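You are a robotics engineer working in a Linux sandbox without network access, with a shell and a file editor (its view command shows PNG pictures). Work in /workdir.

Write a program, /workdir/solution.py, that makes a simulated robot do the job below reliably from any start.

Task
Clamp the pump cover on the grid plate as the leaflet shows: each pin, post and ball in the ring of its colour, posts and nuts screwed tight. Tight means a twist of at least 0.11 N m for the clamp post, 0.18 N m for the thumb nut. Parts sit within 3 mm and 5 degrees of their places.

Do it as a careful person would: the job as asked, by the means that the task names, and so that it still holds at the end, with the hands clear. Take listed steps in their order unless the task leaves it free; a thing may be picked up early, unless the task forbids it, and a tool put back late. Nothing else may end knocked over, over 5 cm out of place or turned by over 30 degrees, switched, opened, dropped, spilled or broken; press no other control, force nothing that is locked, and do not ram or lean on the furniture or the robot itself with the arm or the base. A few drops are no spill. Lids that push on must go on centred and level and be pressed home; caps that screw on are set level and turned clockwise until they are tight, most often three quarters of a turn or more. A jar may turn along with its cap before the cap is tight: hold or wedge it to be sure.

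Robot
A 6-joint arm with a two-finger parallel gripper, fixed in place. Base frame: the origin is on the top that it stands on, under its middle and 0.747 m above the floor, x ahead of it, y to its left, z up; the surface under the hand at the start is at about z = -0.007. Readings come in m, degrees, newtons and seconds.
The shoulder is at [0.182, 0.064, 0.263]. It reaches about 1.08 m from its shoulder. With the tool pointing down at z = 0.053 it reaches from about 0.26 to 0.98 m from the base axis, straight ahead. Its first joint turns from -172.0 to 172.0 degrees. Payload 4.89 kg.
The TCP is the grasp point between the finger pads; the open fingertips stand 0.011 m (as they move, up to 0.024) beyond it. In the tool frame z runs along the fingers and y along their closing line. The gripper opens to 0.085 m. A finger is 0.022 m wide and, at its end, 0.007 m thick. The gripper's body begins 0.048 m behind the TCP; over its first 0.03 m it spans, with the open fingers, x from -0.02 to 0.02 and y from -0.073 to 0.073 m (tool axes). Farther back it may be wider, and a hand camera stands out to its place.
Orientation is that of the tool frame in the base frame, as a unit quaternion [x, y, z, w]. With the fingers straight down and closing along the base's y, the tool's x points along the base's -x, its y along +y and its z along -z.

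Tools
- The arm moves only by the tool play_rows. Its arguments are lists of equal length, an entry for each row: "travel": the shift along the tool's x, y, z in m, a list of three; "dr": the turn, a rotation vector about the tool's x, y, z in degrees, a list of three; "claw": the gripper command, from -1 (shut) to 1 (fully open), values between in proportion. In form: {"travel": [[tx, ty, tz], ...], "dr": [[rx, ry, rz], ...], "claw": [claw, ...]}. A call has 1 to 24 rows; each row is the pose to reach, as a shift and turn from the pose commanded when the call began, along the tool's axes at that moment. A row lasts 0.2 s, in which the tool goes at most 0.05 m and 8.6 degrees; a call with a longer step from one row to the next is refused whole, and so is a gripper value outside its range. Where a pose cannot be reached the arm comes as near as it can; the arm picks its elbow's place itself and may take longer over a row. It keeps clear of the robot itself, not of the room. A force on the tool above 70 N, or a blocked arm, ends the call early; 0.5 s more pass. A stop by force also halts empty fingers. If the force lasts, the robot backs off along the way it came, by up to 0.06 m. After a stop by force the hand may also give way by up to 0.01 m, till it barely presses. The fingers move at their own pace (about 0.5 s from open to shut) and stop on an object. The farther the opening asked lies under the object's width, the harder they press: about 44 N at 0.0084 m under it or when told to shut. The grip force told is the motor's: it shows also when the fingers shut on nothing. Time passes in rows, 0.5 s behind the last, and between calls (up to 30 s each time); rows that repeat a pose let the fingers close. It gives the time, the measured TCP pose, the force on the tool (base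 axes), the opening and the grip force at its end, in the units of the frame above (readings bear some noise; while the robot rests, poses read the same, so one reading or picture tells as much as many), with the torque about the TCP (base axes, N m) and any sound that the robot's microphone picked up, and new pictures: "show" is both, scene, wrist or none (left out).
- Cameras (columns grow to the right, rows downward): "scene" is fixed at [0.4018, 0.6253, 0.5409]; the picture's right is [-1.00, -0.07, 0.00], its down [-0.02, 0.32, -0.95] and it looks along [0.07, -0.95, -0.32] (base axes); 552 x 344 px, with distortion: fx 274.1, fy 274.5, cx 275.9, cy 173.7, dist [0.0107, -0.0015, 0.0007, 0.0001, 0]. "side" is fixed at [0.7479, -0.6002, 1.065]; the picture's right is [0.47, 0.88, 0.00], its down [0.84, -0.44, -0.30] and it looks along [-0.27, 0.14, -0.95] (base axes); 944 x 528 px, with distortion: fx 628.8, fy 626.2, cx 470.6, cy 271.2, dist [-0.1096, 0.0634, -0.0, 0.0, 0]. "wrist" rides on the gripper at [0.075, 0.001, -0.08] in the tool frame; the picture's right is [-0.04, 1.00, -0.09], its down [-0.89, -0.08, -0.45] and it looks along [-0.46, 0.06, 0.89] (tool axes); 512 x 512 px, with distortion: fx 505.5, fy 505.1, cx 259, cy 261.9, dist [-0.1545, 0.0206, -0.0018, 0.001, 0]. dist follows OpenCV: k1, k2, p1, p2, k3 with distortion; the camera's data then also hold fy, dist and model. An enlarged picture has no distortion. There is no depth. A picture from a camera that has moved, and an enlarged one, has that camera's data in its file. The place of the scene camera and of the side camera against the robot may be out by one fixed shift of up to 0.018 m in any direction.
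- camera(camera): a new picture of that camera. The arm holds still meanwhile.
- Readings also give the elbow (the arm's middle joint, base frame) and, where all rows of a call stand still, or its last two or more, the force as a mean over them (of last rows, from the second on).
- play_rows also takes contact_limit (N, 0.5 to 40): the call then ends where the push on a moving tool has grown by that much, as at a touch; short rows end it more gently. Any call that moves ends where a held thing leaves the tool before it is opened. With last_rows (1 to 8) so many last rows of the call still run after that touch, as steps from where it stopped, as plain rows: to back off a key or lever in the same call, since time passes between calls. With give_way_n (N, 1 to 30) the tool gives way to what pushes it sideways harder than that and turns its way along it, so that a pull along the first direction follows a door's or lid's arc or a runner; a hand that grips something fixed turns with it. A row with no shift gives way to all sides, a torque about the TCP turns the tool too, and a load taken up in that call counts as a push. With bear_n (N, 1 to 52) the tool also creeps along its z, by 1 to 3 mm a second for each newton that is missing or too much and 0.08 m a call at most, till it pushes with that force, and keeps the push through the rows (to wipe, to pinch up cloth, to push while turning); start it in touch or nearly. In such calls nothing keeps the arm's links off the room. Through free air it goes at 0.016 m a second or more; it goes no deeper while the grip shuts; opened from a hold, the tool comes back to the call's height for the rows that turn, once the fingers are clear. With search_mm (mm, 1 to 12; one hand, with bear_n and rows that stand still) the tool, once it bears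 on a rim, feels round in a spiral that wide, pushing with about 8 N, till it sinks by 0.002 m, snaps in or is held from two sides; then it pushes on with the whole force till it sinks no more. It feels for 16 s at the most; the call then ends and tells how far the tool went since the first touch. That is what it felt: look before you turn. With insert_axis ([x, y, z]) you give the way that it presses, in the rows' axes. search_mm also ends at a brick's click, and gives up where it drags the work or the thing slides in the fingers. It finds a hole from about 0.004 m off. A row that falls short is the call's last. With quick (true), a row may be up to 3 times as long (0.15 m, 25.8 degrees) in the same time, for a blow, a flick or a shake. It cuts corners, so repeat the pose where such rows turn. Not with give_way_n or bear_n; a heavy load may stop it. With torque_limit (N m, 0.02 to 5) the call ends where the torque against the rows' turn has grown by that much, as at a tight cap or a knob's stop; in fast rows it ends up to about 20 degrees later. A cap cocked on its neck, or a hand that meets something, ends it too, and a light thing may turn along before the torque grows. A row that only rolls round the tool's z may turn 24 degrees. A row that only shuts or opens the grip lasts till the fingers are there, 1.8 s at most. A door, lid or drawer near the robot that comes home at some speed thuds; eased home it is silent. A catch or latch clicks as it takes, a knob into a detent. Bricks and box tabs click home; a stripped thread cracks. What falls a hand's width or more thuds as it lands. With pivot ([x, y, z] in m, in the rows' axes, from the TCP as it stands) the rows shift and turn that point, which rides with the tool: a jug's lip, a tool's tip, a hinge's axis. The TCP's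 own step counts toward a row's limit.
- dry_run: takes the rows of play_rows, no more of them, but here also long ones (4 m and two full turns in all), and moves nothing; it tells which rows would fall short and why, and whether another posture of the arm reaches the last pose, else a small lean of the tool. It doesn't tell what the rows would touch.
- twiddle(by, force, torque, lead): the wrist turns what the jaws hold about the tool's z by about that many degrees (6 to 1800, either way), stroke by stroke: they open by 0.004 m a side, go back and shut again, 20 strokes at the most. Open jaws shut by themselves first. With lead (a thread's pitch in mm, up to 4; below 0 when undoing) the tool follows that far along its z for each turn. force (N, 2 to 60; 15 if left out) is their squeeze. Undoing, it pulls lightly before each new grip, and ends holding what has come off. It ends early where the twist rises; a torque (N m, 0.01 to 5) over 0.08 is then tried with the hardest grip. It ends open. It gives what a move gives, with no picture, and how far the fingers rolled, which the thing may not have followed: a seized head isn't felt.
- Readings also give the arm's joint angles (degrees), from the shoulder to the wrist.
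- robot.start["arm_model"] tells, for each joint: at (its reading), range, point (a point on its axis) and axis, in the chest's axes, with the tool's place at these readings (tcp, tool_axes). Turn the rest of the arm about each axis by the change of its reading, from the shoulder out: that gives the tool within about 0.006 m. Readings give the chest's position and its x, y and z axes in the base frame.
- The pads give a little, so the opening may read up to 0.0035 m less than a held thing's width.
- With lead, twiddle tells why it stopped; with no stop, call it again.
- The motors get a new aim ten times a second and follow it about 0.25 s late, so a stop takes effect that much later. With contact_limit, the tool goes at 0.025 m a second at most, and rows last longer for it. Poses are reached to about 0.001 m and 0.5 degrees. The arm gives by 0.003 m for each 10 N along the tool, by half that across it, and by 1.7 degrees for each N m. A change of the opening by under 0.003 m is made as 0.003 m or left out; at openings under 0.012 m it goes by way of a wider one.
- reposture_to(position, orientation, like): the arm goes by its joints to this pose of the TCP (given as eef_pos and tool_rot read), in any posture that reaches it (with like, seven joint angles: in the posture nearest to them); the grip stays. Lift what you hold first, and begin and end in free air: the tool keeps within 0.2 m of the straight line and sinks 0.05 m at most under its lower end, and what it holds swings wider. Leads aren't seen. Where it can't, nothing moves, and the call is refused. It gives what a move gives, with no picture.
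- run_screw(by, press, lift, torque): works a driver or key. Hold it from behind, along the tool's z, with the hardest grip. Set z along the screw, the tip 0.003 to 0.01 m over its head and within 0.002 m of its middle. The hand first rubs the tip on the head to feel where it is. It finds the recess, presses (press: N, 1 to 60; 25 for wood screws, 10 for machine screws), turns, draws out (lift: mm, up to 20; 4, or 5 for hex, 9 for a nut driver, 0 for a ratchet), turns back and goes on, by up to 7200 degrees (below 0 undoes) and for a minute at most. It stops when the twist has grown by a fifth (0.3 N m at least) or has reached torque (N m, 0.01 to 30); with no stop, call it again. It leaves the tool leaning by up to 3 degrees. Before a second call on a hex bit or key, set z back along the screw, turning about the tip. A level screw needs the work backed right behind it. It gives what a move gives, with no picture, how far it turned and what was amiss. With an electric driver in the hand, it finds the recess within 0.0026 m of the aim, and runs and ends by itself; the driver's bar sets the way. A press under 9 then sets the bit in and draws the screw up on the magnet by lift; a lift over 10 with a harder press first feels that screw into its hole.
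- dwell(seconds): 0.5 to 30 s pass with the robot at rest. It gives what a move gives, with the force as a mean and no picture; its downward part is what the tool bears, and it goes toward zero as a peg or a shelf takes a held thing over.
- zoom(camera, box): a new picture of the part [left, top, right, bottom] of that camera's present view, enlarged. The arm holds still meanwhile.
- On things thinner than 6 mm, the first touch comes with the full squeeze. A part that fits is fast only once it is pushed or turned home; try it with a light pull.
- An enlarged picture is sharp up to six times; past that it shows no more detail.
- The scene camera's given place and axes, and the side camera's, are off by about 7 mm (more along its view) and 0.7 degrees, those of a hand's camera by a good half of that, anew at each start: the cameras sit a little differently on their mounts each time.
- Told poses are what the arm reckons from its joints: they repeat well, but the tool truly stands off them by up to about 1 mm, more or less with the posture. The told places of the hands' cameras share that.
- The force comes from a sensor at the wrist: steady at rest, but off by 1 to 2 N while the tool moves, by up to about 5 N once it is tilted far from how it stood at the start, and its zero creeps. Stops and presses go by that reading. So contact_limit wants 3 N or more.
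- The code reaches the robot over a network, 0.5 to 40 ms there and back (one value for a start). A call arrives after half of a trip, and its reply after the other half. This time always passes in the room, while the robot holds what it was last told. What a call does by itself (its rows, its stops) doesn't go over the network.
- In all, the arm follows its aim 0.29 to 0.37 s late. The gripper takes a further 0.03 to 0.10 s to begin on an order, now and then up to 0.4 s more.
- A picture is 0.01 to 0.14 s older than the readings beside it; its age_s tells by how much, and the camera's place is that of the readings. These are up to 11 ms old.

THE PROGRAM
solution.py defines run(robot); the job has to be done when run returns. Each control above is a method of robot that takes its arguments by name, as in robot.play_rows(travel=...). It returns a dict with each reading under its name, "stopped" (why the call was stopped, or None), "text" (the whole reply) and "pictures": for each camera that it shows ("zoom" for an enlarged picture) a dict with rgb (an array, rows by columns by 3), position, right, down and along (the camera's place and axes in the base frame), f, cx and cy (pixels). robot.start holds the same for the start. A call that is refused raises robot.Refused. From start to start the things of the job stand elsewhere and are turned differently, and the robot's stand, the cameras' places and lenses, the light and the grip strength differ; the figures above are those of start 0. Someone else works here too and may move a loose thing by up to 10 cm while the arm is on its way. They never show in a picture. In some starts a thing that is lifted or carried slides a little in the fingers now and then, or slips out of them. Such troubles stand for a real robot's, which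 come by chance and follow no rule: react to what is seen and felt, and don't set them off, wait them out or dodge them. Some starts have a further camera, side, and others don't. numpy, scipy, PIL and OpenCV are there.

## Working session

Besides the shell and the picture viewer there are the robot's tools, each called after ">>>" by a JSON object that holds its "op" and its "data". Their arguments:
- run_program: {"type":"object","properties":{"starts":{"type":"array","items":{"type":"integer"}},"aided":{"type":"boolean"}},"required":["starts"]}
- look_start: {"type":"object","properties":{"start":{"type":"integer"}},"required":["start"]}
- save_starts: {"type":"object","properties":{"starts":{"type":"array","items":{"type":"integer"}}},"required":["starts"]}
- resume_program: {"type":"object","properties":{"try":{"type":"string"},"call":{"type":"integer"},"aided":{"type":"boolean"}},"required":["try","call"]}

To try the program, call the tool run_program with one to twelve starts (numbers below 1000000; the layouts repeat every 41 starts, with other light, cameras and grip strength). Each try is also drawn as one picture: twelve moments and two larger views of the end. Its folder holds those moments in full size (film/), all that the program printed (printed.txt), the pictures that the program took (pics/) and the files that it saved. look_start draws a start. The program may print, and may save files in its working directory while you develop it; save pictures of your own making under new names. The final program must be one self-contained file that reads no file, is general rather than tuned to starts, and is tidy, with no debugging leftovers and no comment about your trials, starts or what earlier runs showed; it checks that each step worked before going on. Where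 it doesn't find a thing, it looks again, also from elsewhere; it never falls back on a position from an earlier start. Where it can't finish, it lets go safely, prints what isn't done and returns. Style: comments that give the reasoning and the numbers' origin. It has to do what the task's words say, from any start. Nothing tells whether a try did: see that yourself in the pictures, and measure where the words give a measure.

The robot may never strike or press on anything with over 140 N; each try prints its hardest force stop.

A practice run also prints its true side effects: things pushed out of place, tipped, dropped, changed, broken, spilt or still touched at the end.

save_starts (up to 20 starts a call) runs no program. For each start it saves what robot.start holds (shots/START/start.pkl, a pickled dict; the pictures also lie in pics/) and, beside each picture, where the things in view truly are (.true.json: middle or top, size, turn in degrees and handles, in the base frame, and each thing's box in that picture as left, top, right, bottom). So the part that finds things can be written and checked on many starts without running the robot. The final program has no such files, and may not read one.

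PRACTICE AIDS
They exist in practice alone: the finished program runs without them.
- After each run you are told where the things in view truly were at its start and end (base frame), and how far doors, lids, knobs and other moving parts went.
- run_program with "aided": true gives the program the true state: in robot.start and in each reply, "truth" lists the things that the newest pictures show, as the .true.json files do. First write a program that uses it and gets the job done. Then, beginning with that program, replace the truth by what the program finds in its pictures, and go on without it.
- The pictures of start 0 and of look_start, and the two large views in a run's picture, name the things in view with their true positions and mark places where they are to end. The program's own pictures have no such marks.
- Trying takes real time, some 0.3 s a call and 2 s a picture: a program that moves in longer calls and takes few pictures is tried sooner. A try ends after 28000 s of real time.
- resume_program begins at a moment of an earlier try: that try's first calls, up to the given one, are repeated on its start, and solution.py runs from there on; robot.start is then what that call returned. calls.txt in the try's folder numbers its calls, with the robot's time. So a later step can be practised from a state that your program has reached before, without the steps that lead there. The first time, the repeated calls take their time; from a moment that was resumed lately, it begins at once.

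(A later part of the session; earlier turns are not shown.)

```bash
cd /workdir && cat src/i_bench.py src/j_grip.py
```

```text
# ------------------------------------------------------------- the bench's map

KIT = ["red post", "green post", "ball", "rest pin", "locating pin", "locating pin", "cover",
       "clamp arm", "clamp arm", "nut", "nut", "holder"]
PRESENT = 0.45  # the support below which a part is not where it was thought to be


class Bench:
    """What is known of the things on the table, and the looking that keeps it true."""

    def __init__(self, arm):
        self.arm = arm
        self.plate = None
        self.screens = [SLAB]  # fences round what is tall enough to block the view
        self.loose, self.fitted = [], []
        self.ground = []  # points known to be on the table
        self.failed_grips = []

    def others(self, thing=None):
        """All that is known, but for this thing."""
        return [self.plate.body, *(other for other in self.loose + self.fitted if other is not thing)]

    def space(self, margin=0.0, things=None):
        if self.plate is None:
            return Space(self.arm.kinematics, 0.0, self.screens)
        things = self.others() if things is None else things
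        return Space(self.arm.kinematics, self.plate.table, self.screens + fences_of(things, margin))

    def missing(self):
        known = collections.Counter(thing.kind for thing in self.loose + self.fitted)
        return list(collections.Counter(KIT) - known)

    def travel(self, goal, load=None):
        """Take the tool to the goal round all that is known; tells whether it got there."""
        route = self.space().route(self.arm.tool, goal, max(self.arm.gap, self.arm.opening), load)
        return bool(route) and self.arm.follow(route + [goal] * 2)

    def face(self, target, height=HIGH, side=None, lean=0, unlike=()):
        """Aim the camera at a target, along a line of sight unlike those of the given views.

        `side` is the hand's turn from facing away from the base, `lean` its tilt toward the
        base; both are wishes, and give way to what is in reach and in clear sight.
        """
        arm, space = self.arm, self.space()
        arm.gap = FULL_OPENING
        yaw = bearing(-arm.tool[:3, 0]) if side is None else bearing(target) + side
        changes = itertools.product(range(-165, 181, 15), range(-30, 31, 10), np.arange(height, HIGH + MM, 0.07))
        tries = 0
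        for swing, tip, level in sorted(changes, key=lambda c: abs(c[0]) / 25 + abs(c[1]) / 10 + c[2] / 0.02):
            tool = shift(z=level) @ turn("z", yaw + swing) @ turn("y", 180 + lean + tip)
            camera = arm.view_from(tool)
            tool = moved(tool, target - camera.on_level(camera.centre * (1, 0.85), target[2]))
            eye = arm.view_from(tool).eye
            sight = as_balls(np.linspace(target + 0.04 * unit(eye - target), eye, 30), 0.02)
            if (angle_between(eye - target, UP) > 60 or clearance(sight, np.array(self.screens)) < 0
                    or any(angle_between(eye - target, view.eye - target) < 30 for view in unlike)
                    or space.room(tool, FULL_OPENING) < 2 * TRAVEL_ROOM):
                continue
            if self.travel(tool):
                return True
            tries += 1
            if tries == 6:
                break
        dbg('cannot face', target, tries)  #DEV
        return False

    def close_ups(self, points, height=None):
        """Enlarged pictures of these points from two sides, by default from about 0.2 m."""
        target, views = points.mean(0), []
        for _ in range(2):
            if self.face(target, height or target[2] + 0.11, unlike=views):
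                views.append(self.arm.close_up(points))
        if not views:
            raise Setback("no clear view")
        return views

    def find_plate(self):
        for radius, turned in itertools.product((0.6, 0.85, 0.4), (-25, -50, 0, -75, 25, 50, -100, 75)):
            if not self.face(radius * heading(turned), side=0):
                continue
            plate, holes = guess_plate(self.arm.picture())
            for lean in (10, -5):  # a plate seen in part is misplaced, so centre on it and look again
                if holes < 15 or not self.face(plate.middle, side=0, lean=lean):
                    break
                view = self.arm.picture()
                plate, holes = guess_plate(view)
                if holes < 31:  # a grid that is out by a row or a column has 30 at most
                    continue
                plate.rings = read_rings(view, plate)
                if plate.rings:
                    self.plate = plate
                    return
        raise Setback("the grid plate was not found")

    def find_leaflet(self):
        """The leaflet stands along one of the plate's long sides, most likely the yellow ring's."""
        plate = self.plate
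        likely = np.sign(GRID[plate.rings["yellow"][0], 1] + 0.5)
        for side in (likely, -likely):
            views = []
            for x in (-0.2, -0.07, 0.07, 0.2):
                target = apply(plate.frame, (x, side * 0.33, 0.15))
                if self.face(target, side=bearing(side * plate.frame[:3, 1]) - bearing(target), lean=-30):
                    views.append(self.arm.picture())
            planes = leaflet_fence(views, plate, side)
            if planes is not None:
                self.screens.append(planes)
                return views, side
        raise Setback("the leaflet's stand was not found, so the arm cannot keep clear of it")

    def calibrate(self):
        """Measure the plate, and the camera's seat on the hand, from views that differ in every way."""
        plate, sightings = self.plate, []
        mount, miss = np.eye(4), np.inf
        for height, side, lean in [(0.3, 0, 20), (0.2, 0, -15), (0.16, 70, 0), (0.3, 150, 0),
                                   (0.16, -70, 0), (0.11, 0, 10)]:
            if not self.face(plate.middle, height, side, lean):
                continue
            view = self.arm.close_up(plate.around_holes(15 * MM).reshape(-1, 3))
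            holes, pixels = hole_pixels(view, plate, 12 * MM)
            if len(holes) >= 12:
                sightings.append((view, holes, pixels))
            if len(sightings) >= 2:
                plate, mount, miss = adjust(plate, sightings)
        dbg('calib', [len(s[1]) for s in sightings], plate.middle, bearing(plate.frame[:3, 0]), plate.scale, miss)  #DEV
        if len(sightings) < 4 or miss > 0.15 * MM:
            raise Setback("the plate's holes could not be measured")
        plate.rings, self.plate = self.plate.rings, plate
        self.arm.mount_error = self.arm.mount_error @ mount
        return mount

    def set_up(self):
        self.plate, self.screens = None, [SLAB]
        self.find_plate()
        views, side = self.find_leaflet()
        mount = self.calibrate()
        for view in views:
            view.frame = view.frame @ mount
        truer = leaflet_fence(views, self.plate, side)
        self.screens[1] = self.screens[1] if truer is None else truer
        self.ground = list(self.plate.body.hulls[0])

    def survey(self, side, spread):
        """Picture the table; drop what is no longer at its place, and examine what is new."""
        plate, views = self.plate, []
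        for y, xs in ((-0.13, np.linspace(-0.36, 0.36, 5)), (0.13, np.linspace(0.36, -0.36, 5))):
            for x in xs:
                if self.face(apply(plate.frame, (spread * x, spread * y, 0)), side=side):
                    views.append(self.arm.picture())
        if len(views) < 3:
            return
        survey = Survey(views, plate, self.screens)
        keep(f"survey{int(self.arm.reading['time_s'])}", dict(views=views, plate=plate, screens=self.screens))  #DEV
        self.loose = [thing for thing in self.loose
                      if refine(thing, survey.best_views(thing.middle), others=self.others(thing)).support > LIKELY]
        tried = []
        while self.missing() and len(tried) < 30:
            # The survey cannot see what has fallen onto the fitted parts, so look there early on.
            spots = list(survey.spots(self.loose + self.fitted))
            spots[6:6] = [np.append(thing.middle[:2], plate.middle[2]) for thing in self.fitted]
            spots = [spot for spot in spots if all(length(spot - other) > 15 * MM for other in tried)]
            if not spots:
                break
            thing = self.examine(spots[0], survey)
            dbg('spot', spots[0], thing and tell(thing), DBG.get('all'))  #DEV
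            if thing is None:
                tried.append(spots[0])
            else:
                self.loose.append(thing)
                self.ground.append(thing.middle)

    def examine(self, spot, survey):
        kinds = self.missing()
        if "holder" in kinds:  # large and only an obstacle, so the survey's own pictures will do
            kinds.remove("holder")
            views = survey.best_views(spot)
            holder = hunt("holder", [0], views, spot, self.plate, self.others(), UPRIGHT) if views else None
            if holder and holder.support > LIKELY:
                return holder.resting(holder.middle, self.plate.table)
        try:
            views = self.close_ups(spot + circle(12) * 0.07, HIGH) if kinds else None
        except Setback:
            return None
        keep(f"spot{int(self.arm.reading['time_s'])}", dict(views=views, spot=spot))  #DEV
        return self.seek(kinds, views, spot, self.others()) if views else None

    def seek(self, kinds, views, spot, others):
        """A part of these kinds at the spot: on the table or the plate, or else on what is fitted there."""
        level = self.plate.middle[2]
        tops = [thing.skeleton[:, 2].max() for thing in self.fitted
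                if thing in others and length((thing.middle - spot)[:2]) < 0.06]
        levels = np.arange(level, max(tops, default=level) + 5 * MM, 20 * MM)
        found = (identify(kinds, views, np.append(spot[:2], z), self.plate, others) for z in levels)
        return next(filter(None, found), None)

    def take_stock(self):
        """Find all of the kit; what is hidden from one side is sought from another, and farther out."""
        for side, spread in ((0, 1.0), (120, 1.3), (-120, 0.8)):
            if set(self.missing()) - {"holder"}:
                self.survey(side, spread)

    def lose(self, part):
        self.loose = [thing for thing in self.loose if thing is not part]
        raise Setback(f"the {part.kind} is no longer where it was")

    def measure(self, part):
        """A loose part's exact pose from a fresh, close look, entered in the map."""
        views, others = self.close_ups(part.surroundings(12 * MM)), self.others(part)
        fit = refine(part, views, 3 * MM, others=others)
        if fit.support < SURE or not plausible(fit, views, others):
            fit = self.seek([part.kind], views, part.middle, others)
        snap('measure', views, [fit] if fit else [])  #DEV
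        if fit is None:
            self.lose(part)
        dbg('measured', tell(fit), (fit.middle - part.middle) * 1000)  #DEV
        self.loose[self.loose.index(part)] = part = fit.trued()
        return part

    def inspect(self, seat):
        """The part on this seat, at whatever height it has got to, measured against the holes round it."""
        views = [anchored(view, self.plate) for view in self.close_ups(seat.surroundings(28 * MM))]
        others = self.others(seat)
        part = max((refine(seat.at(raised(seat.frame, height * MM)), views, spread=UPRIGHT, others=others)
                    for height in (0, 4, 8)), key=lambda fit: fit.support)
        if part.support < SURE:
            askew = self.seek([seat.kind], views, seat.middle, others)
            if askew and askew.support > part.support + 0.1:
                part = askew
        snap('seat', views, [part], others); dbg('inspect', tell(part), (part.point() - seat.point()) * 1000, misfit(part, seat)[2])  #DEV
        if part.support < LIKELY:
            raise Setback(f"the {seat.kind} is not on its seat")
        return part
# --------------------------------------------------------------------- grips

Handle = collections.namedtuple("Handle", "frame width cost")  # mm; the jaws close along the frame's y
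Grip = collections.namedtuple("Grip", "tool width cost")
Transfer = collections.namedtuple("Transfer", "grip gap target")


def round_handles(z, width, cost=0):
    return [Handle(shift(z=z) @ turn("z", spin), width, cost) for spin in range(0, 360, 15)]


def flat_handles(frame, width, cost):
    return [Handle(frame @ turn("z", spin), width, cost) for spin in (0, 180)]


def end_handles(bottom, top):
    """By its two ends, for a part that lies so close to something that no finger fits beside it."""
    return [handle for aside in (0, -6, 6)
            for handle in flat_handles(shift(y=aside, z=(bottom + top) / 2) @ turn("x", 90), top - bottom, MAKESHIFT)]


MAKESHIFT = 130  # the cost of a grip that is good enough only to move a part on the table
POST_HANDLES = round_handles(20, 21.7) + round_handles(28, 21.7, 25) + end_handles(-8, 52)
HANDLES = {
    "red post": POST_HANDLES,
    "green post": POST_HANDLES,
    "locating pin": round_handles(15.5, 18) + end_handles(-11, 32),
    "rest pin": round_handles(15.5, 18) + end_handles(-11, 22),
    "ball": round_handles(15.5, 18.4) + end_handles(-11, 51),
    "nut": round_handles(14, 25.3),
    "clamp arm": [handle for x in (19, 9, 29, 39) for handle in flat_handles(shift(x, 0, 5), 19.6, abs(x - 19))]
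    + flat_handles(shift(21.5, 0, 5) @ turn("z", 90), 64.6, MAKESHIFT),
    "cover": round_handles(21.5, 32) + [handle for x in (0, -35, 35)
                                        for handle in flat_handles(shift(x, 12, 6), 53.7, MAKESHIFT)],
}
LEAST_ROOM = 0.8 * MM
# How carefully a grip keeps off its neighbours: the margin round them and the jaws' spare opening.
ROOMY, SNUG, TIGHT = (4 * MM, 12 * MM), (1.5 * MM, 8 * MM), (0.0, 5 * MM)


def tilt_of(tool):
    return angle_between(tool[:3, 2], -UP)


def tilt_cost(tool):
    """Squared, so that the quarter turn of a lying part is shared evenly between picking and placing."""
    return tilt_of(tool) ** 2 / 60


def grips_on(part):
    """All the ways to take hold of a part from above, the best first."""
    grips = []
    for handle, lean in itertools.product(HANDLES[part.kind], range(0, 360, 15)):
        axes = (part.frame @ handle.frame @ turn("y", lean))[:3, :3]
        across, closing, along = abs(axes[2])
        if axes[2, 2] > -0.45 or closing > 0.35:  # the hand leans 63 degrees at most, the jaws 20
            continue
        # The fingertips go 6 mm past the handle, or less where the table is in the way;
        # the bite is how far their lowest corner then reaches below the handle.
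        width = handle.width * MM * part.scale
        tool = pose(part.point(*handle.frame[:3, 3]), axes) @ shift(z=6 * MM - finger_reach(width))
        full = 6 * along + 11 * across
        for bite in {full, *(min(full, less) for less in (8.5, 7, 5, 3))}:
            cost = handle.cost + tilt_cost(tool) + 100 * closing + 0.4 * (full - bite) ** 2
            grips.append(Grip(raised(tool, (full - bite) * MM), width, cost))
    return sorted(grips, key=lambda grip: grip.cost)


def plan_transfer(bench, part, targets, care, makeshift):
    """The best grip that takes the part to one of the target poses, or None.

    Targets are pairs of a thing and a cost.
    """
    margin, spare = care
    here = bench.space(margin)
    spaces = [bench.space(margin, [*bench.others(part), target]) for target, _ in targets]

    def strain(space, tool, width):
        """What speaks against this pose of the hand: inf if it doesn't fit, also a hand's breadth higher."""
        if min(space.room(tool, width + spare), space.room(tool, width + 2 * margin + 3 * MM),
               space.room(raised(tool, 0.07), width + spare)) < LEAST_ROOM:
            return np.inf
        return max(0.0, 20 - space.kinematics.solve(tool).slack)

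    best, lowest = None, np.inf
    for grip in grips_on(part):
        if grip.cost >= min(lowest, np.inf if makeshift else MAKESHIFT):
            break
        cost = grip.cost + strain(here, grip.tool, grip.width)
        cost += sum(30 for tried in bench.failed_grips if np.allclose(tried, grip.tool, atol=0.4)
                    and length(tried[:3, 3] - grip.tool[:3, 3]) < 0.02)
        for (target, extra), there in zip(targets, spaces):
            tool = target.frame @ inverse(part.frame) @ grip.tool
            # With the camera on the upper side it looks along the part, and judges its aim best.
            total = cost + extra + tilt_cost(tool) + 5 * (1 - tool[2, 0])
            if total < lowest and tilt_of(tool) < 63:
                total += strain(there, tool, grip.width)
                if total < lowest:
                    best, lowest = Transfer(grip, grip.width + spare, target), total
    return best


def seat_targets(seat):
    spins = range(0, 360, 15) if seat.kind in ROUND else [0]
    return [(seat.at(seat.frame @ turn("z", spin)), 0) for spin in spins]


def parking_places(bench, part):
    """Poses for a part on clear stretches of the table in easy reach, with their costs."""
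    plate = bench.plate
    x, y = np.meshgrid(np.arange(-0.4, 0.4, 0.02), np.arange(-0.24, 0.24, 0.02))
    places = apply(plate.frame, np.column_stack([x.ravel(), y.ravel(), 0 * x.ravel()]))
    places = places[Delaunay(np.array(bench.ground)[:, :2]).find_simplex(places[:, :2]) >= 0]
    places[:, 2] = plate.table
    fences = np.array(bench.screens + fences_of(bench.others(part)))
    free = np.array([clearance(as_balls(place[None]), fences) for place in places])
    awkward = np.maximum(abs(np.linalg.norm(places, axis=1) - 0.6) - 0.17, 0)
    costs = 1000 * np.maximum(0.07 - free, 0) + 500 * awkward + 40 * np.linalg.norm(places - part.middle, axis=1)
    chosen = []
    for index in np.argsort(costs):
        if len(chosen) < 3 and all(length(places[index] - places[other]) > 0.06 for other in chosen):
            chosen.append(index)
    rests = RESTS[part.kind][:2]
    targets = [(part.at(turn("z", yaw) @ rest).resting(places[index], plate.table), costs[index] + 80 * rank)
               for index in chosen for rank, rest in enumerate(rests) for yaw in range(0, 360, 30)]
    return [(target, cost) for target, cost in targets if clearance(as_balls(target.skeleton), fences) > 10 * MM]
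```

```bash
cd /workdir && cat src/f_fit.py src/g_room.py dev.py build.py t4.py
```

```text
# ----------------------------------------------------------- outline fitting

def blended(view, blur):
    """Brightness and two colour differences; colour counts for more, as shadows don't change it."""
    red, green, blue = np.moveaxis(np.sqrt(view.rgb.astype(np.float32) + 8), 2, 0)
    mix = np.dstack([(red + green + blue) / 3, red - green, (red + green) / 2 - blue])
    return cv2.GaussianBlur(mix, (0, 0), blur)


def edge_image(view):
    """The picture's gradients and their noise level."""
    if "edges" not in view.cache:
        mix = blended(view, 1.3)
        gradient = np.gradient(mix, axis=1), np.gradient(mix, axis=0)
        view.cache["edges"] = *gradient, max(float(np.median(np.linalg.norm(gradient[0], axis=2))), 0.008)
    return view.cache["edges"]


def outline(thing, view, others=()):
    """The edge points of a thing that the view shows, with their pixels and image normals."""
    points, tangents = thing.edges(view.eye)
    shown = ~behind_fingers(view, points)
    for body in (thing, *(other for other in others if length(other.point() - thing.point()) < 0.2)):
        shown &= ~body.hides(points, view.eye)
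    pixels = view.project(points)
    along = view.project(points + tangents * 0.1 * MM) - pixels
    # An edge that points at the eye has no direction in the picture.
    shown &= np.linalg.norm(along, axis=1) > 0.03 * MM / view.pixel_size(points)
    shown &= view.holds(pixels)
    return points[shown], pixels[shown], unit(along[shown, ::-1] * [1, -1])


def nearest_edges(view, pixels, normals, reach):
    """Signed pixel distance along each normal to a clear edge within reach, or nan."""
    across, down, noise = edge_image(view)
    steps = np.arange(-np.ceil(reach) - 1, np.ceil(reach) + 2)
    beside = np.array([-2.0, 0.0, 2.0])[:, None] * (normals[:, ::-1] * [1, -1])[:, None]
    probes = (pixels[:, None] + beside)[:, :, None] + steps[:, None] * normals[:, None, None]
    dx, dy = sample(across, probes).mean(1), sample(down, probes).mean(1)
    nx, ny = normals.T[:, :, None, None]
    strength = np.linalg.norm(dx * nx + dy * ny, axis=2)
    crosswise = np.linalg.norm(dx * ny - dy * nx, axis=2)
    before, here, after = strength[:, :-2], strength[:, 1:-1], strength[:, 2:]
    peak = (here >= before) & (here > after) & (here > 3 * noise) & (here > 1.7 * crosswise[:, 1:-1])
    merit = peak * np.sqrt(here) * np.exp(-(steps[1:-1] / reach) ** 2)
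    pick = np.arange(len(pixels)), merit.argmax(1)
    curve = np.minimum(before[pick] - 2 * here[pick] + after[pick], -1e-9)
    exact = steps[1:-1][pick[1]] + 0.5 * (before[pick] - after[pick]) / curve
    return np.where(merit[pick] > 0, exact, np.nan)


def best_offset(view, pixels, normals, reach):
    """The shift of a whole outline, by up to `reach` pixels, that lays most of it on edges."""
    across, down, noise = edge_image(view)
    steps = np.linspace(-reach, reach, 2 * int(np.clip(reach / 2, 4, 20)) + 1)
    offsets = np.dstack(np.meshgrid(steps, steps))
    probes = offsets.reshape(-1, 1, 2) + pixels
    dx, dy = sample(across, probes), sample(down, probes)
    aligned = ((dx * normals[:, :1] + dy * normals[:, 1:]) ** 2).sum(2)
    total = (dx * dx + dy * dy).sum(2)
    merit = ((aligned / (total + 1e-9)) ** 3 * total / (total + (8 * noise) ** 2)).mean(1)
    merit = cv2.GaussianBlur(merit.reshape(offsets.shape[:2]), (0, 0), 0.7)
    merit *= 1 - 0.1 * (offsets ** 2).sum(2) / reach ** 2
    return offsets.reshape(-1, 2)[merit.argmax()]


def support(thing, views, others=(), within=0.4 * MM):
    """The share of the thing's outline that has an edge close by in the pictures."""
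    hits = [np.zeros(10, bool)]  # so that a barely visible thing earns little
    for view in views:
        points, pixels, normals = outline(thing, view, others)
        if len(points):
            reach = max(1.5, within / view.pixel_size(points[0]))
            hits.append(abs(nearest_edges(view, pixels, normals, reach)) <= reach)
    return float(np.concatenate(hits).mean())


ANY_WAY = (5 * MM,) * 3 + (0.3,) * 3
UPRIGHT = (5 * MM,) * 3 + (1e-5, 1e-5, 0.3)


def refine(thing, views, doubt=2.5 * MM, spread=ANY_WAY, axes=np.eye(3), others=()):
    """Pull a thing's outline onto the edges in the pictures, from up to `doubt` away.

    `spread` tells how far it may be off along and (in radians) about `axes`.  Each picture
    may also slide by about a thousandth of its distance, as the told poses are no truer.
    """
    freedom = np.kron(np.eye(2), axes) * np.array(spread)
    state = np.zeros(6 + 2 * len(views))
    first, pivot, slid = thing, thing.middle, views
    for reach in [*np.geomspace(0.7 * doubt, 0.5 * MM, 6), 0.5 * MM]:
        rows = [np.zeros((0, 2 + len(state)))]
        for which, view in zip(np.eye(len(views)), slid):
            points, pixels, normals = outline(thing, view, others)
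            if not len(points):
                continue
            size = view.pixel_size(pivot)
            offset = best_offset(view, pixels, normals, 1.5 * doubt / size) if thing is first else np.zeros(2)
            miss = nearest_edges(view, pixels + offset, normals, max(2.0, reach / size)) * size
            pull = np.column_stack([((view.project(points + step) - pixels) * normals).sum(1)
                                    for step in np.eye(3) * 1e-5]) * size / 1e-5
            slide = np.kron(which, normals * 0.001 * view.focal * size)
            rows.append(np.column_stack([miss, miss + normals @ offset * size,
                                         np.hstack([pull, np.cross(points - pivot, pull)]) @ freedom, slide]))
        table = np.vstack(rows)
        table = table[np.isfinite(table[:, 0])]
        miss, gap, slope = table[:, 0], table[:, 1], table[:, 2:]
        for _ in range(4):  # reweighted least squares; neighbouring points share their errors
            weight = 1 / (1 + (miss / (0.35 * reach)) ** 2) ** 2 / reach ** 2
            step = np.linalg.solve(slope.T * weight @ slope + np.eye(len(state)), slope.T @ (weight * gap) - state)
            miss = gap - slope @ step
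        state += step
        change = freedom @ state[:6]
        thing = first.at(pose(pivot + change[:3], rotation_matrix(change[3:])) @ pose(-pivot) @ first.frame)
        slid = [view.slid(0.001 * by * view.focal) for view, by in zip(views, state[6:].reshape(-1, 2))]
    thing.support = support(thing, slid, others)
    thing.slide = state[6:]  #DEV
    return thing
# ---------------------------------------------------------------- free space
# Obstacles are convex fences of planes, and the arm is a cloud of balls.

def fence(points, yaw=0.0, slope=45.0, margin=0.0):
    """Planes round the points, as rows of normal and offset; the margin widens them sideways.

    No plane faces down, so a hand that is clear of a fence can always leave straight up.
    """
    level = apply(turn("z", yaw), circle(12))
    normals = np.vstack([level, level * np.cos(np.radians(slope)) + UP * np.sin(np.radians(slope)), UP])
    offsets = (points @ normals.T).max(0) + margin * np.linalg.norm(normals[:, :2], axis=1)
    return np.column_stack([normals, offsets])


def fences_of(things, margin=0.0):
    return [fence(hull, bearing(thing.frame[:3, 1]), margin=margin) for thing in things for hull in thing.hulls]


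def behind_fence(planes, points, eye):
    """Which points the fence hides from the eye."""
    start, end = points @ planes[:, :3].T - planes[:, 3], planes[:, :3] @ eye - planes[:, 3]
    crossing = start / (start - end + 1e-12)
    enter = np.where(start > end, crossing, 0).max(-1, initial=0)
    leave = np.where(start < end, crossing, 1).min(-1, initial=1)
    return enter < leave


def clearance(balls, fences):
    """The least room between the balls (x, y, z, radius) and the fences."""
    beyond = balls[:, :3] @ fences[..., :3].reshape(-1, 3).T - fences[..., 3].ravel()
    return float((beyond.reshape(len(balls), len(fences), -1).max(2).min(1) - balls[:, 3]).min())


def box_points(xs, ys, zs, spacing=np.inf):
    sides = [np.linspace(low, high, 2 + int((high - low) / spacing)) for low, high in (xs, ys, zs)]
    return np.stack(np.meshgrid(*sides), -1).reshape(-1, 3)


def as_balls(points, radius=0.0):
    return np.column_stack([points, np.full(len(points), radius)])


@functools.lru_cache(maxsize=None)
def hand_balls(opening):
    """The hand in the tool frame; its outline was measured, in mm, on the fixed cameras' pictures."""
    half, tip = opening / 2 / MM, finger_reach(opening) / MM
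    finger = np.vstack([
        as_balls(box_points((-11, 11), (half, half + 7), (tip - 3, tip), 4)),
        as_balls(box_points((-11, 11), (half, half + 13), (tip - 38, tip - 6), 7)),
        *[as_balls(np.linspace((x, half + 17, tip - 50), (x, 58, -68), 4), 16) for x in (-6, 6)]])
    body = [(0, y, z, 24) for y in (-26, 0, 26) for z in (-72, -95)]
    body += [(0, 0, z, 48) for z in (-135, -170, -205)]
    body += [(80, 0, -100, 32), (50, 0, -110, 26), (-38, 0, -103, 32)]  # camera, bracket, plug
    return np.vstack([finger, finger * [1, -1, 1, 1], body]) * MM


# The robot's own parts, measured on pictures, and the berth that its hand keeps from the
# centre lines of its column and upper arm, as dry_run tells it.
LINK_RADIUS = 60 * MM
SLAB = fence(box_points((-0.12, 0.152), (-0.217, 0.133), (0.0, 0.102)))
OWN_BERTH = 96 * MM
HIGH = 0.38  # a tool height that clears the leaflet's stand, about 0.3 tall, before it is mapped
TRAVEL_ROOM = 12 * MM  # the arm cuts corners at speed


class Space:
    """Tells where the arm has room, and finds ways between poses."""

    def __init__(self, kinematics, table, fences):
        self.kinematics = kinematics
        table_top = fence(box_points((-2, 2), (-2, 2), (table, table)))
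        self.fences = np.array([table_top, *fences])

    def room(self, tool, opening, load=None, leeway=0.0):
        """Clearance of arm, hand and load (points in the tool frame); -inf if out of reach.

        A way may use `leeway` (0 to 1) of the reserve that a goal keeps from the arm's own limits.
        """
        posture = self.kinematics.solve(tool)
        if posture.slack < -4 * leeway:
            return -np.inf
        line, hand = posture.line, hand_balls(round(opening, 3))
        if load is not None:
            hand = np.vstack([hand, as_balls(load)])
        hand = np.column_stack([apply(tool, hand[:, :3]), hand[:, 3]])
        balls = np.vstack([hand, as_balls(np.linspace(line[2:-1], line[3:], 7).reshape(-1, 3), LINK_RADIUS)])
        own = np.linspace([self.kinematics.shoulder * (1, 1, 0), line[0]], [self.kinematics.shoulder, line[1]], 12)
        if (cdist(hand[:, :3], own.reshape(-1, 3)).min(1) - hand[:, 3]).min() < OWN_BERTH - 8 * MM * leeway:
            return -np.inf
        return clearance(balls, self.fences)

    def glide(self, start, end, bulge):
        """Poses along a line or a bow; the hand turns as its joints do, so that none runs out."""
        first, last = (self.kinematics.solve(tool).angles for tool in (start, end))
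        offset = end[:3, 3] - start[:3, 3]
        aside = bulge * unit(np.cross(UP, offset))
        poses = [start]
        for k in np.linspace(0, 1, 2 + int(max(length(offset) / (35 * MM), abs(last - first)[3:].max() / 7)))[1:]:
            poses += line_of_poses(poses[-1], pose(start[:3, 3] + k * offset + np.sin(np.pi * k) * aside,
                                                   self.kinematics.tool_axes(first + k * (last - first))))
        return poses

    def route(self, start, goal, opening, load=None):
        """Up, across and down again, no higher than needed: what slips out should not fall far."""
        def clear(tools):
            return all(self.room(tool, opening, load, leeway=1) > TRAVEL_ROOM for tool in tools)

        for height, bulge in itertools.product(np.arange(0.05, 0.5, 0.015), (0.0, 0.06, -0.06)):
            over_start, over_goal = (raised(tool, max(0.0, height - tool[2, 3])) for tool in (start, goal))
            if clear([over_start, over_goal]) and clear(across := self.glide(over_start, over_goal, bulge)):
                return line_of_poses(start, over_start, 20 * MM) + across + line_of_poses(over_goal, goal, 20 * MM)
        return None
import pickle, time, traceback
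DBG = {}
np.set_printoptions(suppress=True, precision=4, linewidth=200)
def dbg(*a):
    if DBG.get('echo'): print(*a)
    else:
        with open('log.txt', 'a') as f: print(*a, file=f)
def keep(name, thing):
    if not DBG.get('echo'): pickle.dump(plain(thing), open(name + '.pkl', 'wb'))
def plain(t):
    if isinstance(t, (list, tuple)): return [plain(x) for x in t]
    if isinstance(t, dict): return {k: plain(v) for k, v in t.items()}
    if type(t).__name__ in ('View', 'Plate'): return {'__cls': type(t).__name__, **{k: v for k, v in t.__dict__.items() if not k.startswith('_') and k != 'cache'}}
    return t
def revive(t):
    if isinstance(t, list): return [revive(x) for x in t]
    if isinstance(t, dict):
        if '__cls' in t:
            o = object.__new__(globals()[t['__cls']]); o.__dict__.update(t); o.cache = {}; return o
        return {k: revive(v) for k, v in t.items()}
    return t
def load(f): return revive(pickle.load(open(f, 'rb')))
def overlay(view, things, others=()):
    im = np.ascontiguousarray(view.rgb[..., ::-1]).copy()
    for t in things:
        for u in outline(t, view, others)[1]:
            cv2.circle(im, (int(u[0] * 16), int(u[1] * 16)), 20, (255, 0, 255), -1, cv2.LINE_AA, 4)
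    return im
T0 = time.time()
def snap(name, views, things, others=()):
    DBG['n'] = DBG.get('n', 0) + 1
    cv2.imwrite(f"o{DBG['n']:03d}_{name.replace(' ', '_')}.jpg", np.hstack([overlay(view, things, others) for view in views]))
    keep(f"o{DBG['n']:03d}", [views, [(t.kind, t.frame, t.scale) for t in things], [(t.kind, t.frame, t.scale) for t in others]])
def tell(t):
    return f"#{DBG.get('n', 0)} {t.kind} o={np.round(t.frame[:3,3]*1000,1)} tilt={angle_between(t.axis,UP):.1f} yaw={bearing(t.frame[:3,0]) if t.axis[2] > 0.95 else bearing(t.axis):.1f} sup={t.support:.2f}"
def from_truth(t, scale):
    kind = {'clamp post': 'red post', 'tooling ball': 'ball', 'thumb nut': 'nut', 'pump cover': 'cover', 'pin holder': 'holder'}.get(t['name'], t['name'])
    th = Thing(kind, turn('z', t['yaw']) @ turn('y', t['tilt']), scale)
    return th.at(moved(th.frame, np.array(t['centre']) - th.middle))
def trace(r, options={}):
    odd = [l for l in r['text'].split('\n') if not l.startswith(('chest', 'elbow', 'joint', 'tool_rot', 'time', 'eef', 'ft_', 'grasp', 'opening', 'mean force'))]
    odd = ' | '.join(odd).replace("the force on the tool changed by as much as was asked; the commanded pose now lies on the row's line, as far along as the tool got", 'CONTACT').replace('; the commanded pose is now the measured one', '')
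    if odd or options: dbg(f"    [{r['time_s']:.0f}s]", {k: v for k, v in options.items() if k != 'insert_axis'}, np.round(np.array(r['eef_pos']) * 1000, 1), 'F', r.get('mean force', r['ft_force']), 'op', r['opening'], odd)
def resumed(robot):
    """lets Arm start from the middle of a try"""
    robot.start['pictures'] = robot.camera(camera='wrist')['pictures']
"""build.py [exp.py] : concatenates src/*.py (+ an experiment file). --final drops #DEV lines."""
import sys,glob
final='--final' in sys.argv
extra=[a for a in sys.argv[1:] if not a.startswith('--')]
parts=[open(f).read().rstrip('\n') for f in sorted(glob.glob('src/*.py'))]
if final:
    text='\n\n\n'.join(parts)
    text='\n'.join(l for l in text.split('\n') if '#DEV' not in l)+'\n'
else:
    parts.insert(1,open('dev.py').read())
    open('lib.py','w').write('\n\n\n'.join(parts)+'\n')
    text='\n\n\n'.join(parts+[open(e).read() for e in extra])+'''
_run = run
def run(robot):
    try: _run(robot)
    except Exception: dbg(traceback.format_exc()); print('CRASH', traceback.format_exc()[-300:])
'''
if '--lib' not in sys.argv: open('solution.py','w').write(text)
compile(text,'solution.py','exec')
"""offline grasp planning on truth layouts"""
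from ut import *
import sys
class FakeArm: pass
def bench_of(s):
    D=load(FILES[s]); pl=D['plate']; pl.rings=read_rings(D['scan'][-1],pl)
    a=FakeArm(); a.kinematics=Kinematics(pickle.load(open('shots/0/start.pkl','rb')))
    b=Bench(a); b.plate=pl; b.screens.append(leaflet_fence(D['leaf'],pl,1))
    try: T=pickle.load(open(f'/tmp/T{s}.pkl','rb'))
    except Exception:
        T=[]
        for t,vs in D['close']:
            th=from_truth(t,pl.scale)
            if th.kind=='holder': f=th.at(pose(th.point())@turn('z',t['yaw'])).resting(th.middle,pl.table)
            else: f=identify([k for k in COLOURS if k[-4:]==th.kind[-4:] and (k==th.kind or 'post' in k)],vs,np.append(th.middle[:2],pl.middle[2]),pl,[pl.body]).trued()
            if abs(f.skeleton[:,2].min()-pl.table)<0.003: f=f.resting(f.middle,pl.table)
            T.append((f.kind,f.frame))
        pickle.dump(T,open(f'/tmp/T{s}.pkl','wb'))
    b.loose=[Thing(k,f,pl.scale) for k,f in T]; b.ground=list(pl.body.hulls[0])+[t.middle for t in b.loose]
    b.measure=lambda p:p
    return b
class FakeHand:
    def __init__(s,b): s.b=b; s.log=[]
    def pick(s,part,tr):
        s.b.loose.remove(part); t2=tr.target.frame@inverse(part.frame)@tr.grip.tool
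        load=part.at(inverse(tr.grip.tool)@part.frame).skeleton[::3]
        under=max(0,TRAVEL_ROOM - clearance(as_balls(part.skeleton), SLAB[None]))
        r=s.b.space().route(moved(tr.grip.tool,2*under*heading(bearing(part.middle))),raised(t2,0.03),tr.grip.width,load)
        s.log.append(f"{part.kind[:5]}:{tilt_of(tr.grip.tool):.0f}/{tilt_of(t2):.0f} g{(tr.gap-tr.grip.width)*1000:.0f} c{tr.grip.cost:.0f} h{max(p[2,3] for p in r)*1000 if r else -1:.0f}")
    def park(s,t): s.b.loose.append(t); s.log.append('PARK')
def job(s):
    b=bench_of(s); F=object.__new__(Fitter); F.bench=b; F.hand=FakeHand(b); t0=time.time()
    for seat in leaflet_steps(b.plate):
        try: F.fetch(seat)
        except Setback as e: F.hand.log.append('FAIL '+str(e))
        b.fitted.append(seat)
    return f'{s} {time.time()-t0:.0f}s '+' | '.join(l for l in F.hand.log if not re.search(r':0/0 g12 c\d h(\d\d|1[0-2]\d)$',l))
if __name__=='__main__':
    from multiprocessing import Pool
    for l in Pool(2).imap(job,list(map(int,sys.argv[1:])) or list(FILES)): print(l)
```

```bash
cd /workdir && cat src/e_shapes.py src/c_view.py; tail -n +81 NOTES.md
```

```text
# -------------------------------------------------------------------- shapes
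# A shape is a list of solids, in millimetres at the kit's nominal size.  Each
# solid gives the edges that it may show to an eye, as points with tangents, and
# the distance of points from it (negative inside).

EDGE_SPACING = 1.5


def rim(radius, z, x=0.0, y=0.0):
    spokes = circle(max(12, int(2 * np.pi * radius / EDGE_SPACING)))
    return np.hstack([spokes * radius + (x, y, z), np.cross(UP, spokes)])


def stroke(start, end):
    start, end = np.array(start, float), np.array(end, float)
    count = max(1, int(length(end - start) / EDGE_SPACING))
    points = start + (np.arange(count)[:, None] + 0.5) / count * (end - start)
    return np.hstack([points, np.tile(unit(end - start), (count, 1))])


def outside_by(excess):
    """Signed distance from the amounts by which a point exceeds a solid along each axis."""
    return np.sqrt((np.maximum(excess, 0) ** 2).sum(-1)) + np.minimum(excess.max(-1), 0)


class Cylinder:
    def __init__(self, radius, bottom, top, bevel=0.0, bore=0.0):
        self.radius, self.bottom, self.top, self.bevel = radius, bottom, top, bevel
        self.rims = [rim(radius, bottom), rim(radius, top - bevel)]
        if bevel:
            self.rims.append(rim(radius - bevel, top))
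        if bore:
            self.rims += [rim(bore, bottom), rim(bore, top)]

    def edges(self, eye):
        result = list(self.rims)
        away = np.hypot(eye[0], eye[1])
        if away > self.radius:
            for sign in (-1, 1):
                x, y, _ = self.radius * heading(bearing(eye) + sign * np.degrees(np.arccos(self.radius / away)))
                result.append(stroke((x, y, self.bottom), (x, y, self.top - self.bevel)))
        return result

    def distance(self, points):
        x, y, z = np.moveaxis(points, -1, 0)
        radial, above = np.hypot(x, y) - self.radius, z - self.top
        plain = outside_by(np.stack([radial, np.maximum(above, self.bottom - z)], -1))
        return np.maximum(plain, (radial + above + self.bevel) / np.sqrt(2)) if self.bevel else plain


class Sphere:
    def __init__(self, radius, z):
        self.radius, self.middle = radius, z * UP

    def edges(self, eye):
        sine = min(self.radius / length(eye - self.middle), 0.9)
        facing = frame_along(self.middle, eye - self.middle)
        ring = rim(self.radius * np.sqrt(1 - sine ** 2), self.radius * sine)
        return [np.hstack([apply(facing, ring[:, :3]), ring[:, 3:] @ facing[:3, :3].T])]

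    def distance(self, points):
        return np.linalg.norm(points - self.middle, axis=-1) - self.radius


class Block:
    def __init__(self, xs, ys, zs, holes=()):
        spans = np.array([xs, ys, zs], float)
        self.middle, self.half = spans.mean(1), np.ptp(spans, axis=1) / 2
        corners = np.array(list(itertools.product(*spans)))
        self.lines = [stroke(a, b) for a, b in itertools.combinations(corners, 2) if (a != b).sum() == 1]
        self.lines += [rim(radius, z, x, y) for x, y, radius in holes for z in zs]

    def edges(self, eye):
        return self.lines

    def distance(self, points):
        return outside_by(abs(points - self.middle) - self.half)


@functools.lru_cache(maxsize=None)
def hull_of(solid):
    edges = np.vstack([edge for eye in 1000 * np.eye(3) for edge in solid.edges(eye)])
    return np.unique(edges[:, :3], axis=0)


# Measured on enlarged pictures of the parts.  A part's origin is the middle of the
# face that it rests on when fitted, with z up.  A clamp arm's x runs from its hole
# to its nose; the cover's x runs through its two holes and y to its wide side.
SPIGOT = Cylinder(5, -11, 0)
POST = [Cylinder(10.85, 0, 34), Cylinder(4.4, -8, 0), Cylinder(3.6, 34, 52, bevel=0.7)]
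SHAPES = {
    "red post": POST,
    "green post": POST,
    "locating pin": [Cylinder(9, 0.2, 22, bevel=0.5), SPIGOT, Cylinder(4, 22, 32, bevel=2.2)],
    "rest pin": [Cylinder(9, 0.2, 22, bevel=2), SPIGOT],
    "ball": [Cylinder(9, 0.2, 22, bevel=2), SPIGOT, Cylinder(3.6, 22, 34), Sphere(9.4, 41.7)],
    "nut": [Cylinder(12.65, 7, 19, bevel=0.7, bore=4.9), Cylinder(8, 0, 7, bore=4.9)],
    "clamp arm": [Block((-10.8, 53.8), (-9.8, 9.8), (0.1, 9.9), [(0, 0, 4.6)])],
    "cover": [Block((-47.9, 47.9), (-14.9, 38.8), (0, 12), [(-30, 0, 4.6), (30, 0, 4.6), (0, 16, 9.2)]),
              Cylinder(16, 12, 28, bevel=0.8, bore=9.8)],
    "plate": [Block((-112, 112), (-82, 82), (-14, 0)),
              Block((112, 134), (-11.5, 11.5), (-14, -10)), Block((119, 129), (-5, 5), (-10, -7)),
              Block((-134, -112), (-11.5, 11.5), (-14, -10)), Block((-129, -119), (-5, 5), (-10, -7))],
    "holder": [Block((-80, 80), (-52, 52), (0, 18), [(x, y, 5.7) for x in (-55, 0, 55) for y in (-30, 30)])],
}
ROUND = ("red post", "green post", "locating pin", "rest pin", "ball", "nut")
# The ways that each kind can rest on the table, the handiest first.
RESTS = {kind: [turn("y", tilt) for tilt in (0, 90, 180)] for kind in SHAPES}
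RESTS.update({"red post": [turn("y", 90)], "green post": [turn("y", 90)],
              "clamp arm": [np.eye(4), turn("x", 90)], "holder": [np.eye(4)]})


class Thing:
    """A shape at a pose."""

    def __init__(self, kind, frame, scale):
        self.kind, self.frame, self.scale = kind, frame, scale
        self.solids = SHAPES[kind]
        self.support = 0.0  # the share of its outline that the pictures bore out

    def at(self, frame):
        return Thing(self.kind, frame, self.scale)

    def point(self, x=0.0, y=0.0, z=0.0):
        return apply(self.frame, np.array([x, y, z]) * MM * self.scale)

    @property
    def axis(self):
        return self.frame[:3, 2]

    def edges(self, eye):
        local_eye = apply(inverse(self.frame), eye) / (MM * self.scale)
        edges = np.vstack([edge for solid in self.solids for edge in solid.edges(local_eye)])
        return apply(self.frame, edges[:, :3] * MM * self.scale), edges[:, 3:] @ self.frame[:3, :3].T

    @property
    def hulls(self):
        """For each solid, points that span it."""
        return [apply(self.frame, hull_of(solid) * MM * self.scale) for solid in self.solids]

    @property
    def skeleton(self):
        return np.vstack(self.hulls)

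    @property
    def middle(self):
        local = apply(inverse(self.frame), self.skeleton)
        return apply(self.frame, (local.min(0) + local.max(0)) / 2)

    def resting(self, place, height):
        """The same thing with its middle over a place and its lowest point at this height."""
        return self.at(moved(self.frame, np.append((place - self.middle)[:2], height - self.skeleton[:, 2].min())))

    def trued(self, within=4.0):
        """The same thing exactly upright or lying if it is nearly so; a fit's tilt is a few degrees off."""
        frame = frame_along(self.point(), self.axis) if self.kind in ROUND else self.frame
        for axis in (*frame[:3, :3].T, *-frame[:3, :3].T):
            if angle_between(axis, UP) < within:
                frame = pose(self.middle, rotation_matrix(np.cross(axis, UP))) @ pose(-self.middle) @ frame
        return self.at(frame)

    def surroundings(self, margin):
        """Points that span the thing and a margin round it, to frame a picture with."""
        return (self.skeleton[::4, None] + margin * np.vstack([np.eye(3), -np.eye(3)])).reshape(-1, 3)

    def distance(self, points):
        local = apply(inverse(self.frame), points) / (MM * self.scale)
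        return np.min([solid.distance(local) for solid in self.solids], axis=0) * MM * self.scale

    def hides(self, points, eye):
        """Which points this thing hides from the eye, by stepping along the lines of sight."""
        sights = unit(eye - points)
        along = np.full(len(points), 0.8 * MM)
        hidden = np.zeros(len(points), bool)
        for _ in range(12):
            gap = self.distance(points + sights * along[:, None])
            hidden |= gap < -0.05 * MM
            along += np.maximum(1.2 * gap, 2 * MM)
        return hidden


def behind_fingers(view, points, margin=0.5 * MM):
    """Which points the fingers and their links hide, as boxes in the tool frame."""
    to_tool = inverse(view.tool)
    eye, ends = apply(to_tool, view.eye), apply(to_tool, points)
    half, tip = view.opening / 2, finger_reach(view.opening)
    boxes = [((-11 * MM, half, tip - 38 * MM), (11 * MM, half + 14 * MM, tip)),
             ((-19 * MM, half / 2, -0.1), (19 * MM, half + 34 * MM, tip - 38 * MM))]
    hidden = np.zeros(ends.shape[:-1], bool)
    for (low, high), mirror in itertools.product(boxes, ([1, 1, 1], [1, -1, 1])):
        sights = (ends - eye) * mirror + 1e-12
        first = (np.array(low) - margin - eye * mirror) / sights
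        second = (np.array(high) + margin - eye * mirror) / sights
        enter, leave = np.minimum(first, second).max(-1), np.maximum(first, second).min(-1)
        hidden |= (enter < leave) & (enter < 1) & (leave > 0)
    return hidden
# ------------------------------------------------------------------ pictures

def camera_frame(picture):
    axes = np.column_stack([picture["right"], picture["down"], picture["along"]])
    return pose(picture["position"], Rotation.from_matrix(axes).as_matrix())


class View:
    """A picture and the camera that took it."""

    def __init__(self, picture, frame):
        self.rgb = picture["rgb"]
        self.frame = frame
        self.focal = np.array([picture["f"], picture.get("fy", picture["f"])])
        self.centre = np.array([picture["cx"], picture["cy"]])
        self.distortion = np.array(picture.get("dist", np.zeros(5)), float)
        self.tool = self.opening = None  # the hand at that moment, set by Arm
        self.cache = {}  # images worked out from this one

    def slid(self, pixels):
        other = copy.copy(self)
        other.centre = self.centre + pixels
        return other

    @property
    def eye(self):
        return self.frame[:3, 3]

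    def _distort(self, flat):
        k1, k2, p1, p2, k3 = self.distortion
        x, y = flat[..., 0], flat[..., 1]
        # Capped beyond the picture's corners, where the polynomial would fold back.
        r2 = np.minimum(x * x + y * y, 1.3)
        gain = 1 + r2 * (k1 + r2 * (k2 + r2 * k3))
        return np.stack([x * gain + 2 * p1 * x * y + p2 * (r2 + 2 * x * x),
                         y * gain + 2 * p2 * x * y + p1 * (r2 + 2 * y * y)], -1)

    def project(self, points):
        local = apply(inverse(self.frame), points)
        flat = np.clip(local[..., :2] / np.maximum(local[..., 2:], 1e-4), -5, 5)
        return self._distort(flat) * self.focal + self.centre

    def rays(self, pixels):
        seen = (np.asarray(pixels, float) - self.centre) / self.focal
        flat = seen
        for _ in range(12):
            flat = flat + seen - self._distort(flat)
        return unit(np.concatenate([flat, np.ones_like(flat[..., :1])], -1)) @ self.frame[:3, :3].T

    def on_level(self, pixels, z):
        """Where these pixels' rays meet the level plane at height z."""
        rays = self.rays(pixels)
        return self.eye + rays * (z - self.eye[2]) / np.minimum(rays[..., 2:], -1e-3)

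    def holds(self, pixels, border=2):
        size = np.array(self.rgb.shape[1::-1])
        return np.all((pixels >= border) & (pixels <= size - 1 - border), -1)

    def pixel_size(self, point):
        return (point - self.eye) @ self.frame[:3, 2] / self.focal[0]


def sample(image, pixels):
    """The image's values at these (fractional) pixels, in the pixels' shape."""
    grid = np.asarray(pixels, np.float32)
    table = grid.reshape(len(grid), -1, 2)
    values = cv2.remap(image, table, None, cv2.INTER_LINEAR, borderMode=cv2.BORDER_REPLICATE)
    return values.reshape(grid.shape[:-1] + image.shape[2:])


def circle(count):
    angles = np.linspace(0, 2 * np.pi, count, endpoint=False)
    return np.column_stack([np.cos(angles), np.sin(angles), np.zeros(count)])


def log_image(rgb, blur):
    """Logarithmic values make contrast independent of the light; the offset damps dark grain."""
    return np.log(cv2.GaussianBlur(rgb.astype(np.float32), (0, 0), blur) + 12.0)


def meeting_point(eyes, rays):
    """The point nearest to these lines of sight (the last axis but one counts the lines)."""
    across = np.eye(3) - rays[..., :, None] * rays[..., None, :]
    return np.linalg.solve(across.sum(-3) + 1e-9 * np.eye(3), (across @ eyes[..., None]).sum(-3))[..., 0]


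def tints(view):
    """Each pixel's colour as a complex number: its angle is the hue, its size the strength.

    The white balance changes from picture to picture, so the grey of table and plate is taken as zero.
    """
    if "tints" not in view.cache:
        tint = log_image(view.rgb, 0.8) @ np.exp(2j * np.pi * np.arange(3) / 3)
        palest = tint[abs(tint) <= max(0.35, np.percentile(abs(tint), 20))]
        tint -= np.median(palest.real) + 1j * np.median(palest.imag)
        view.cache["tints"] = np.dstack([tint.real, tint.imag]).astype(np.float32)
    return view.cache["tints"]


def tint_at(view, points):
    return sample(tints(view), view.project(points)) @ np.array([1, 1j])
```

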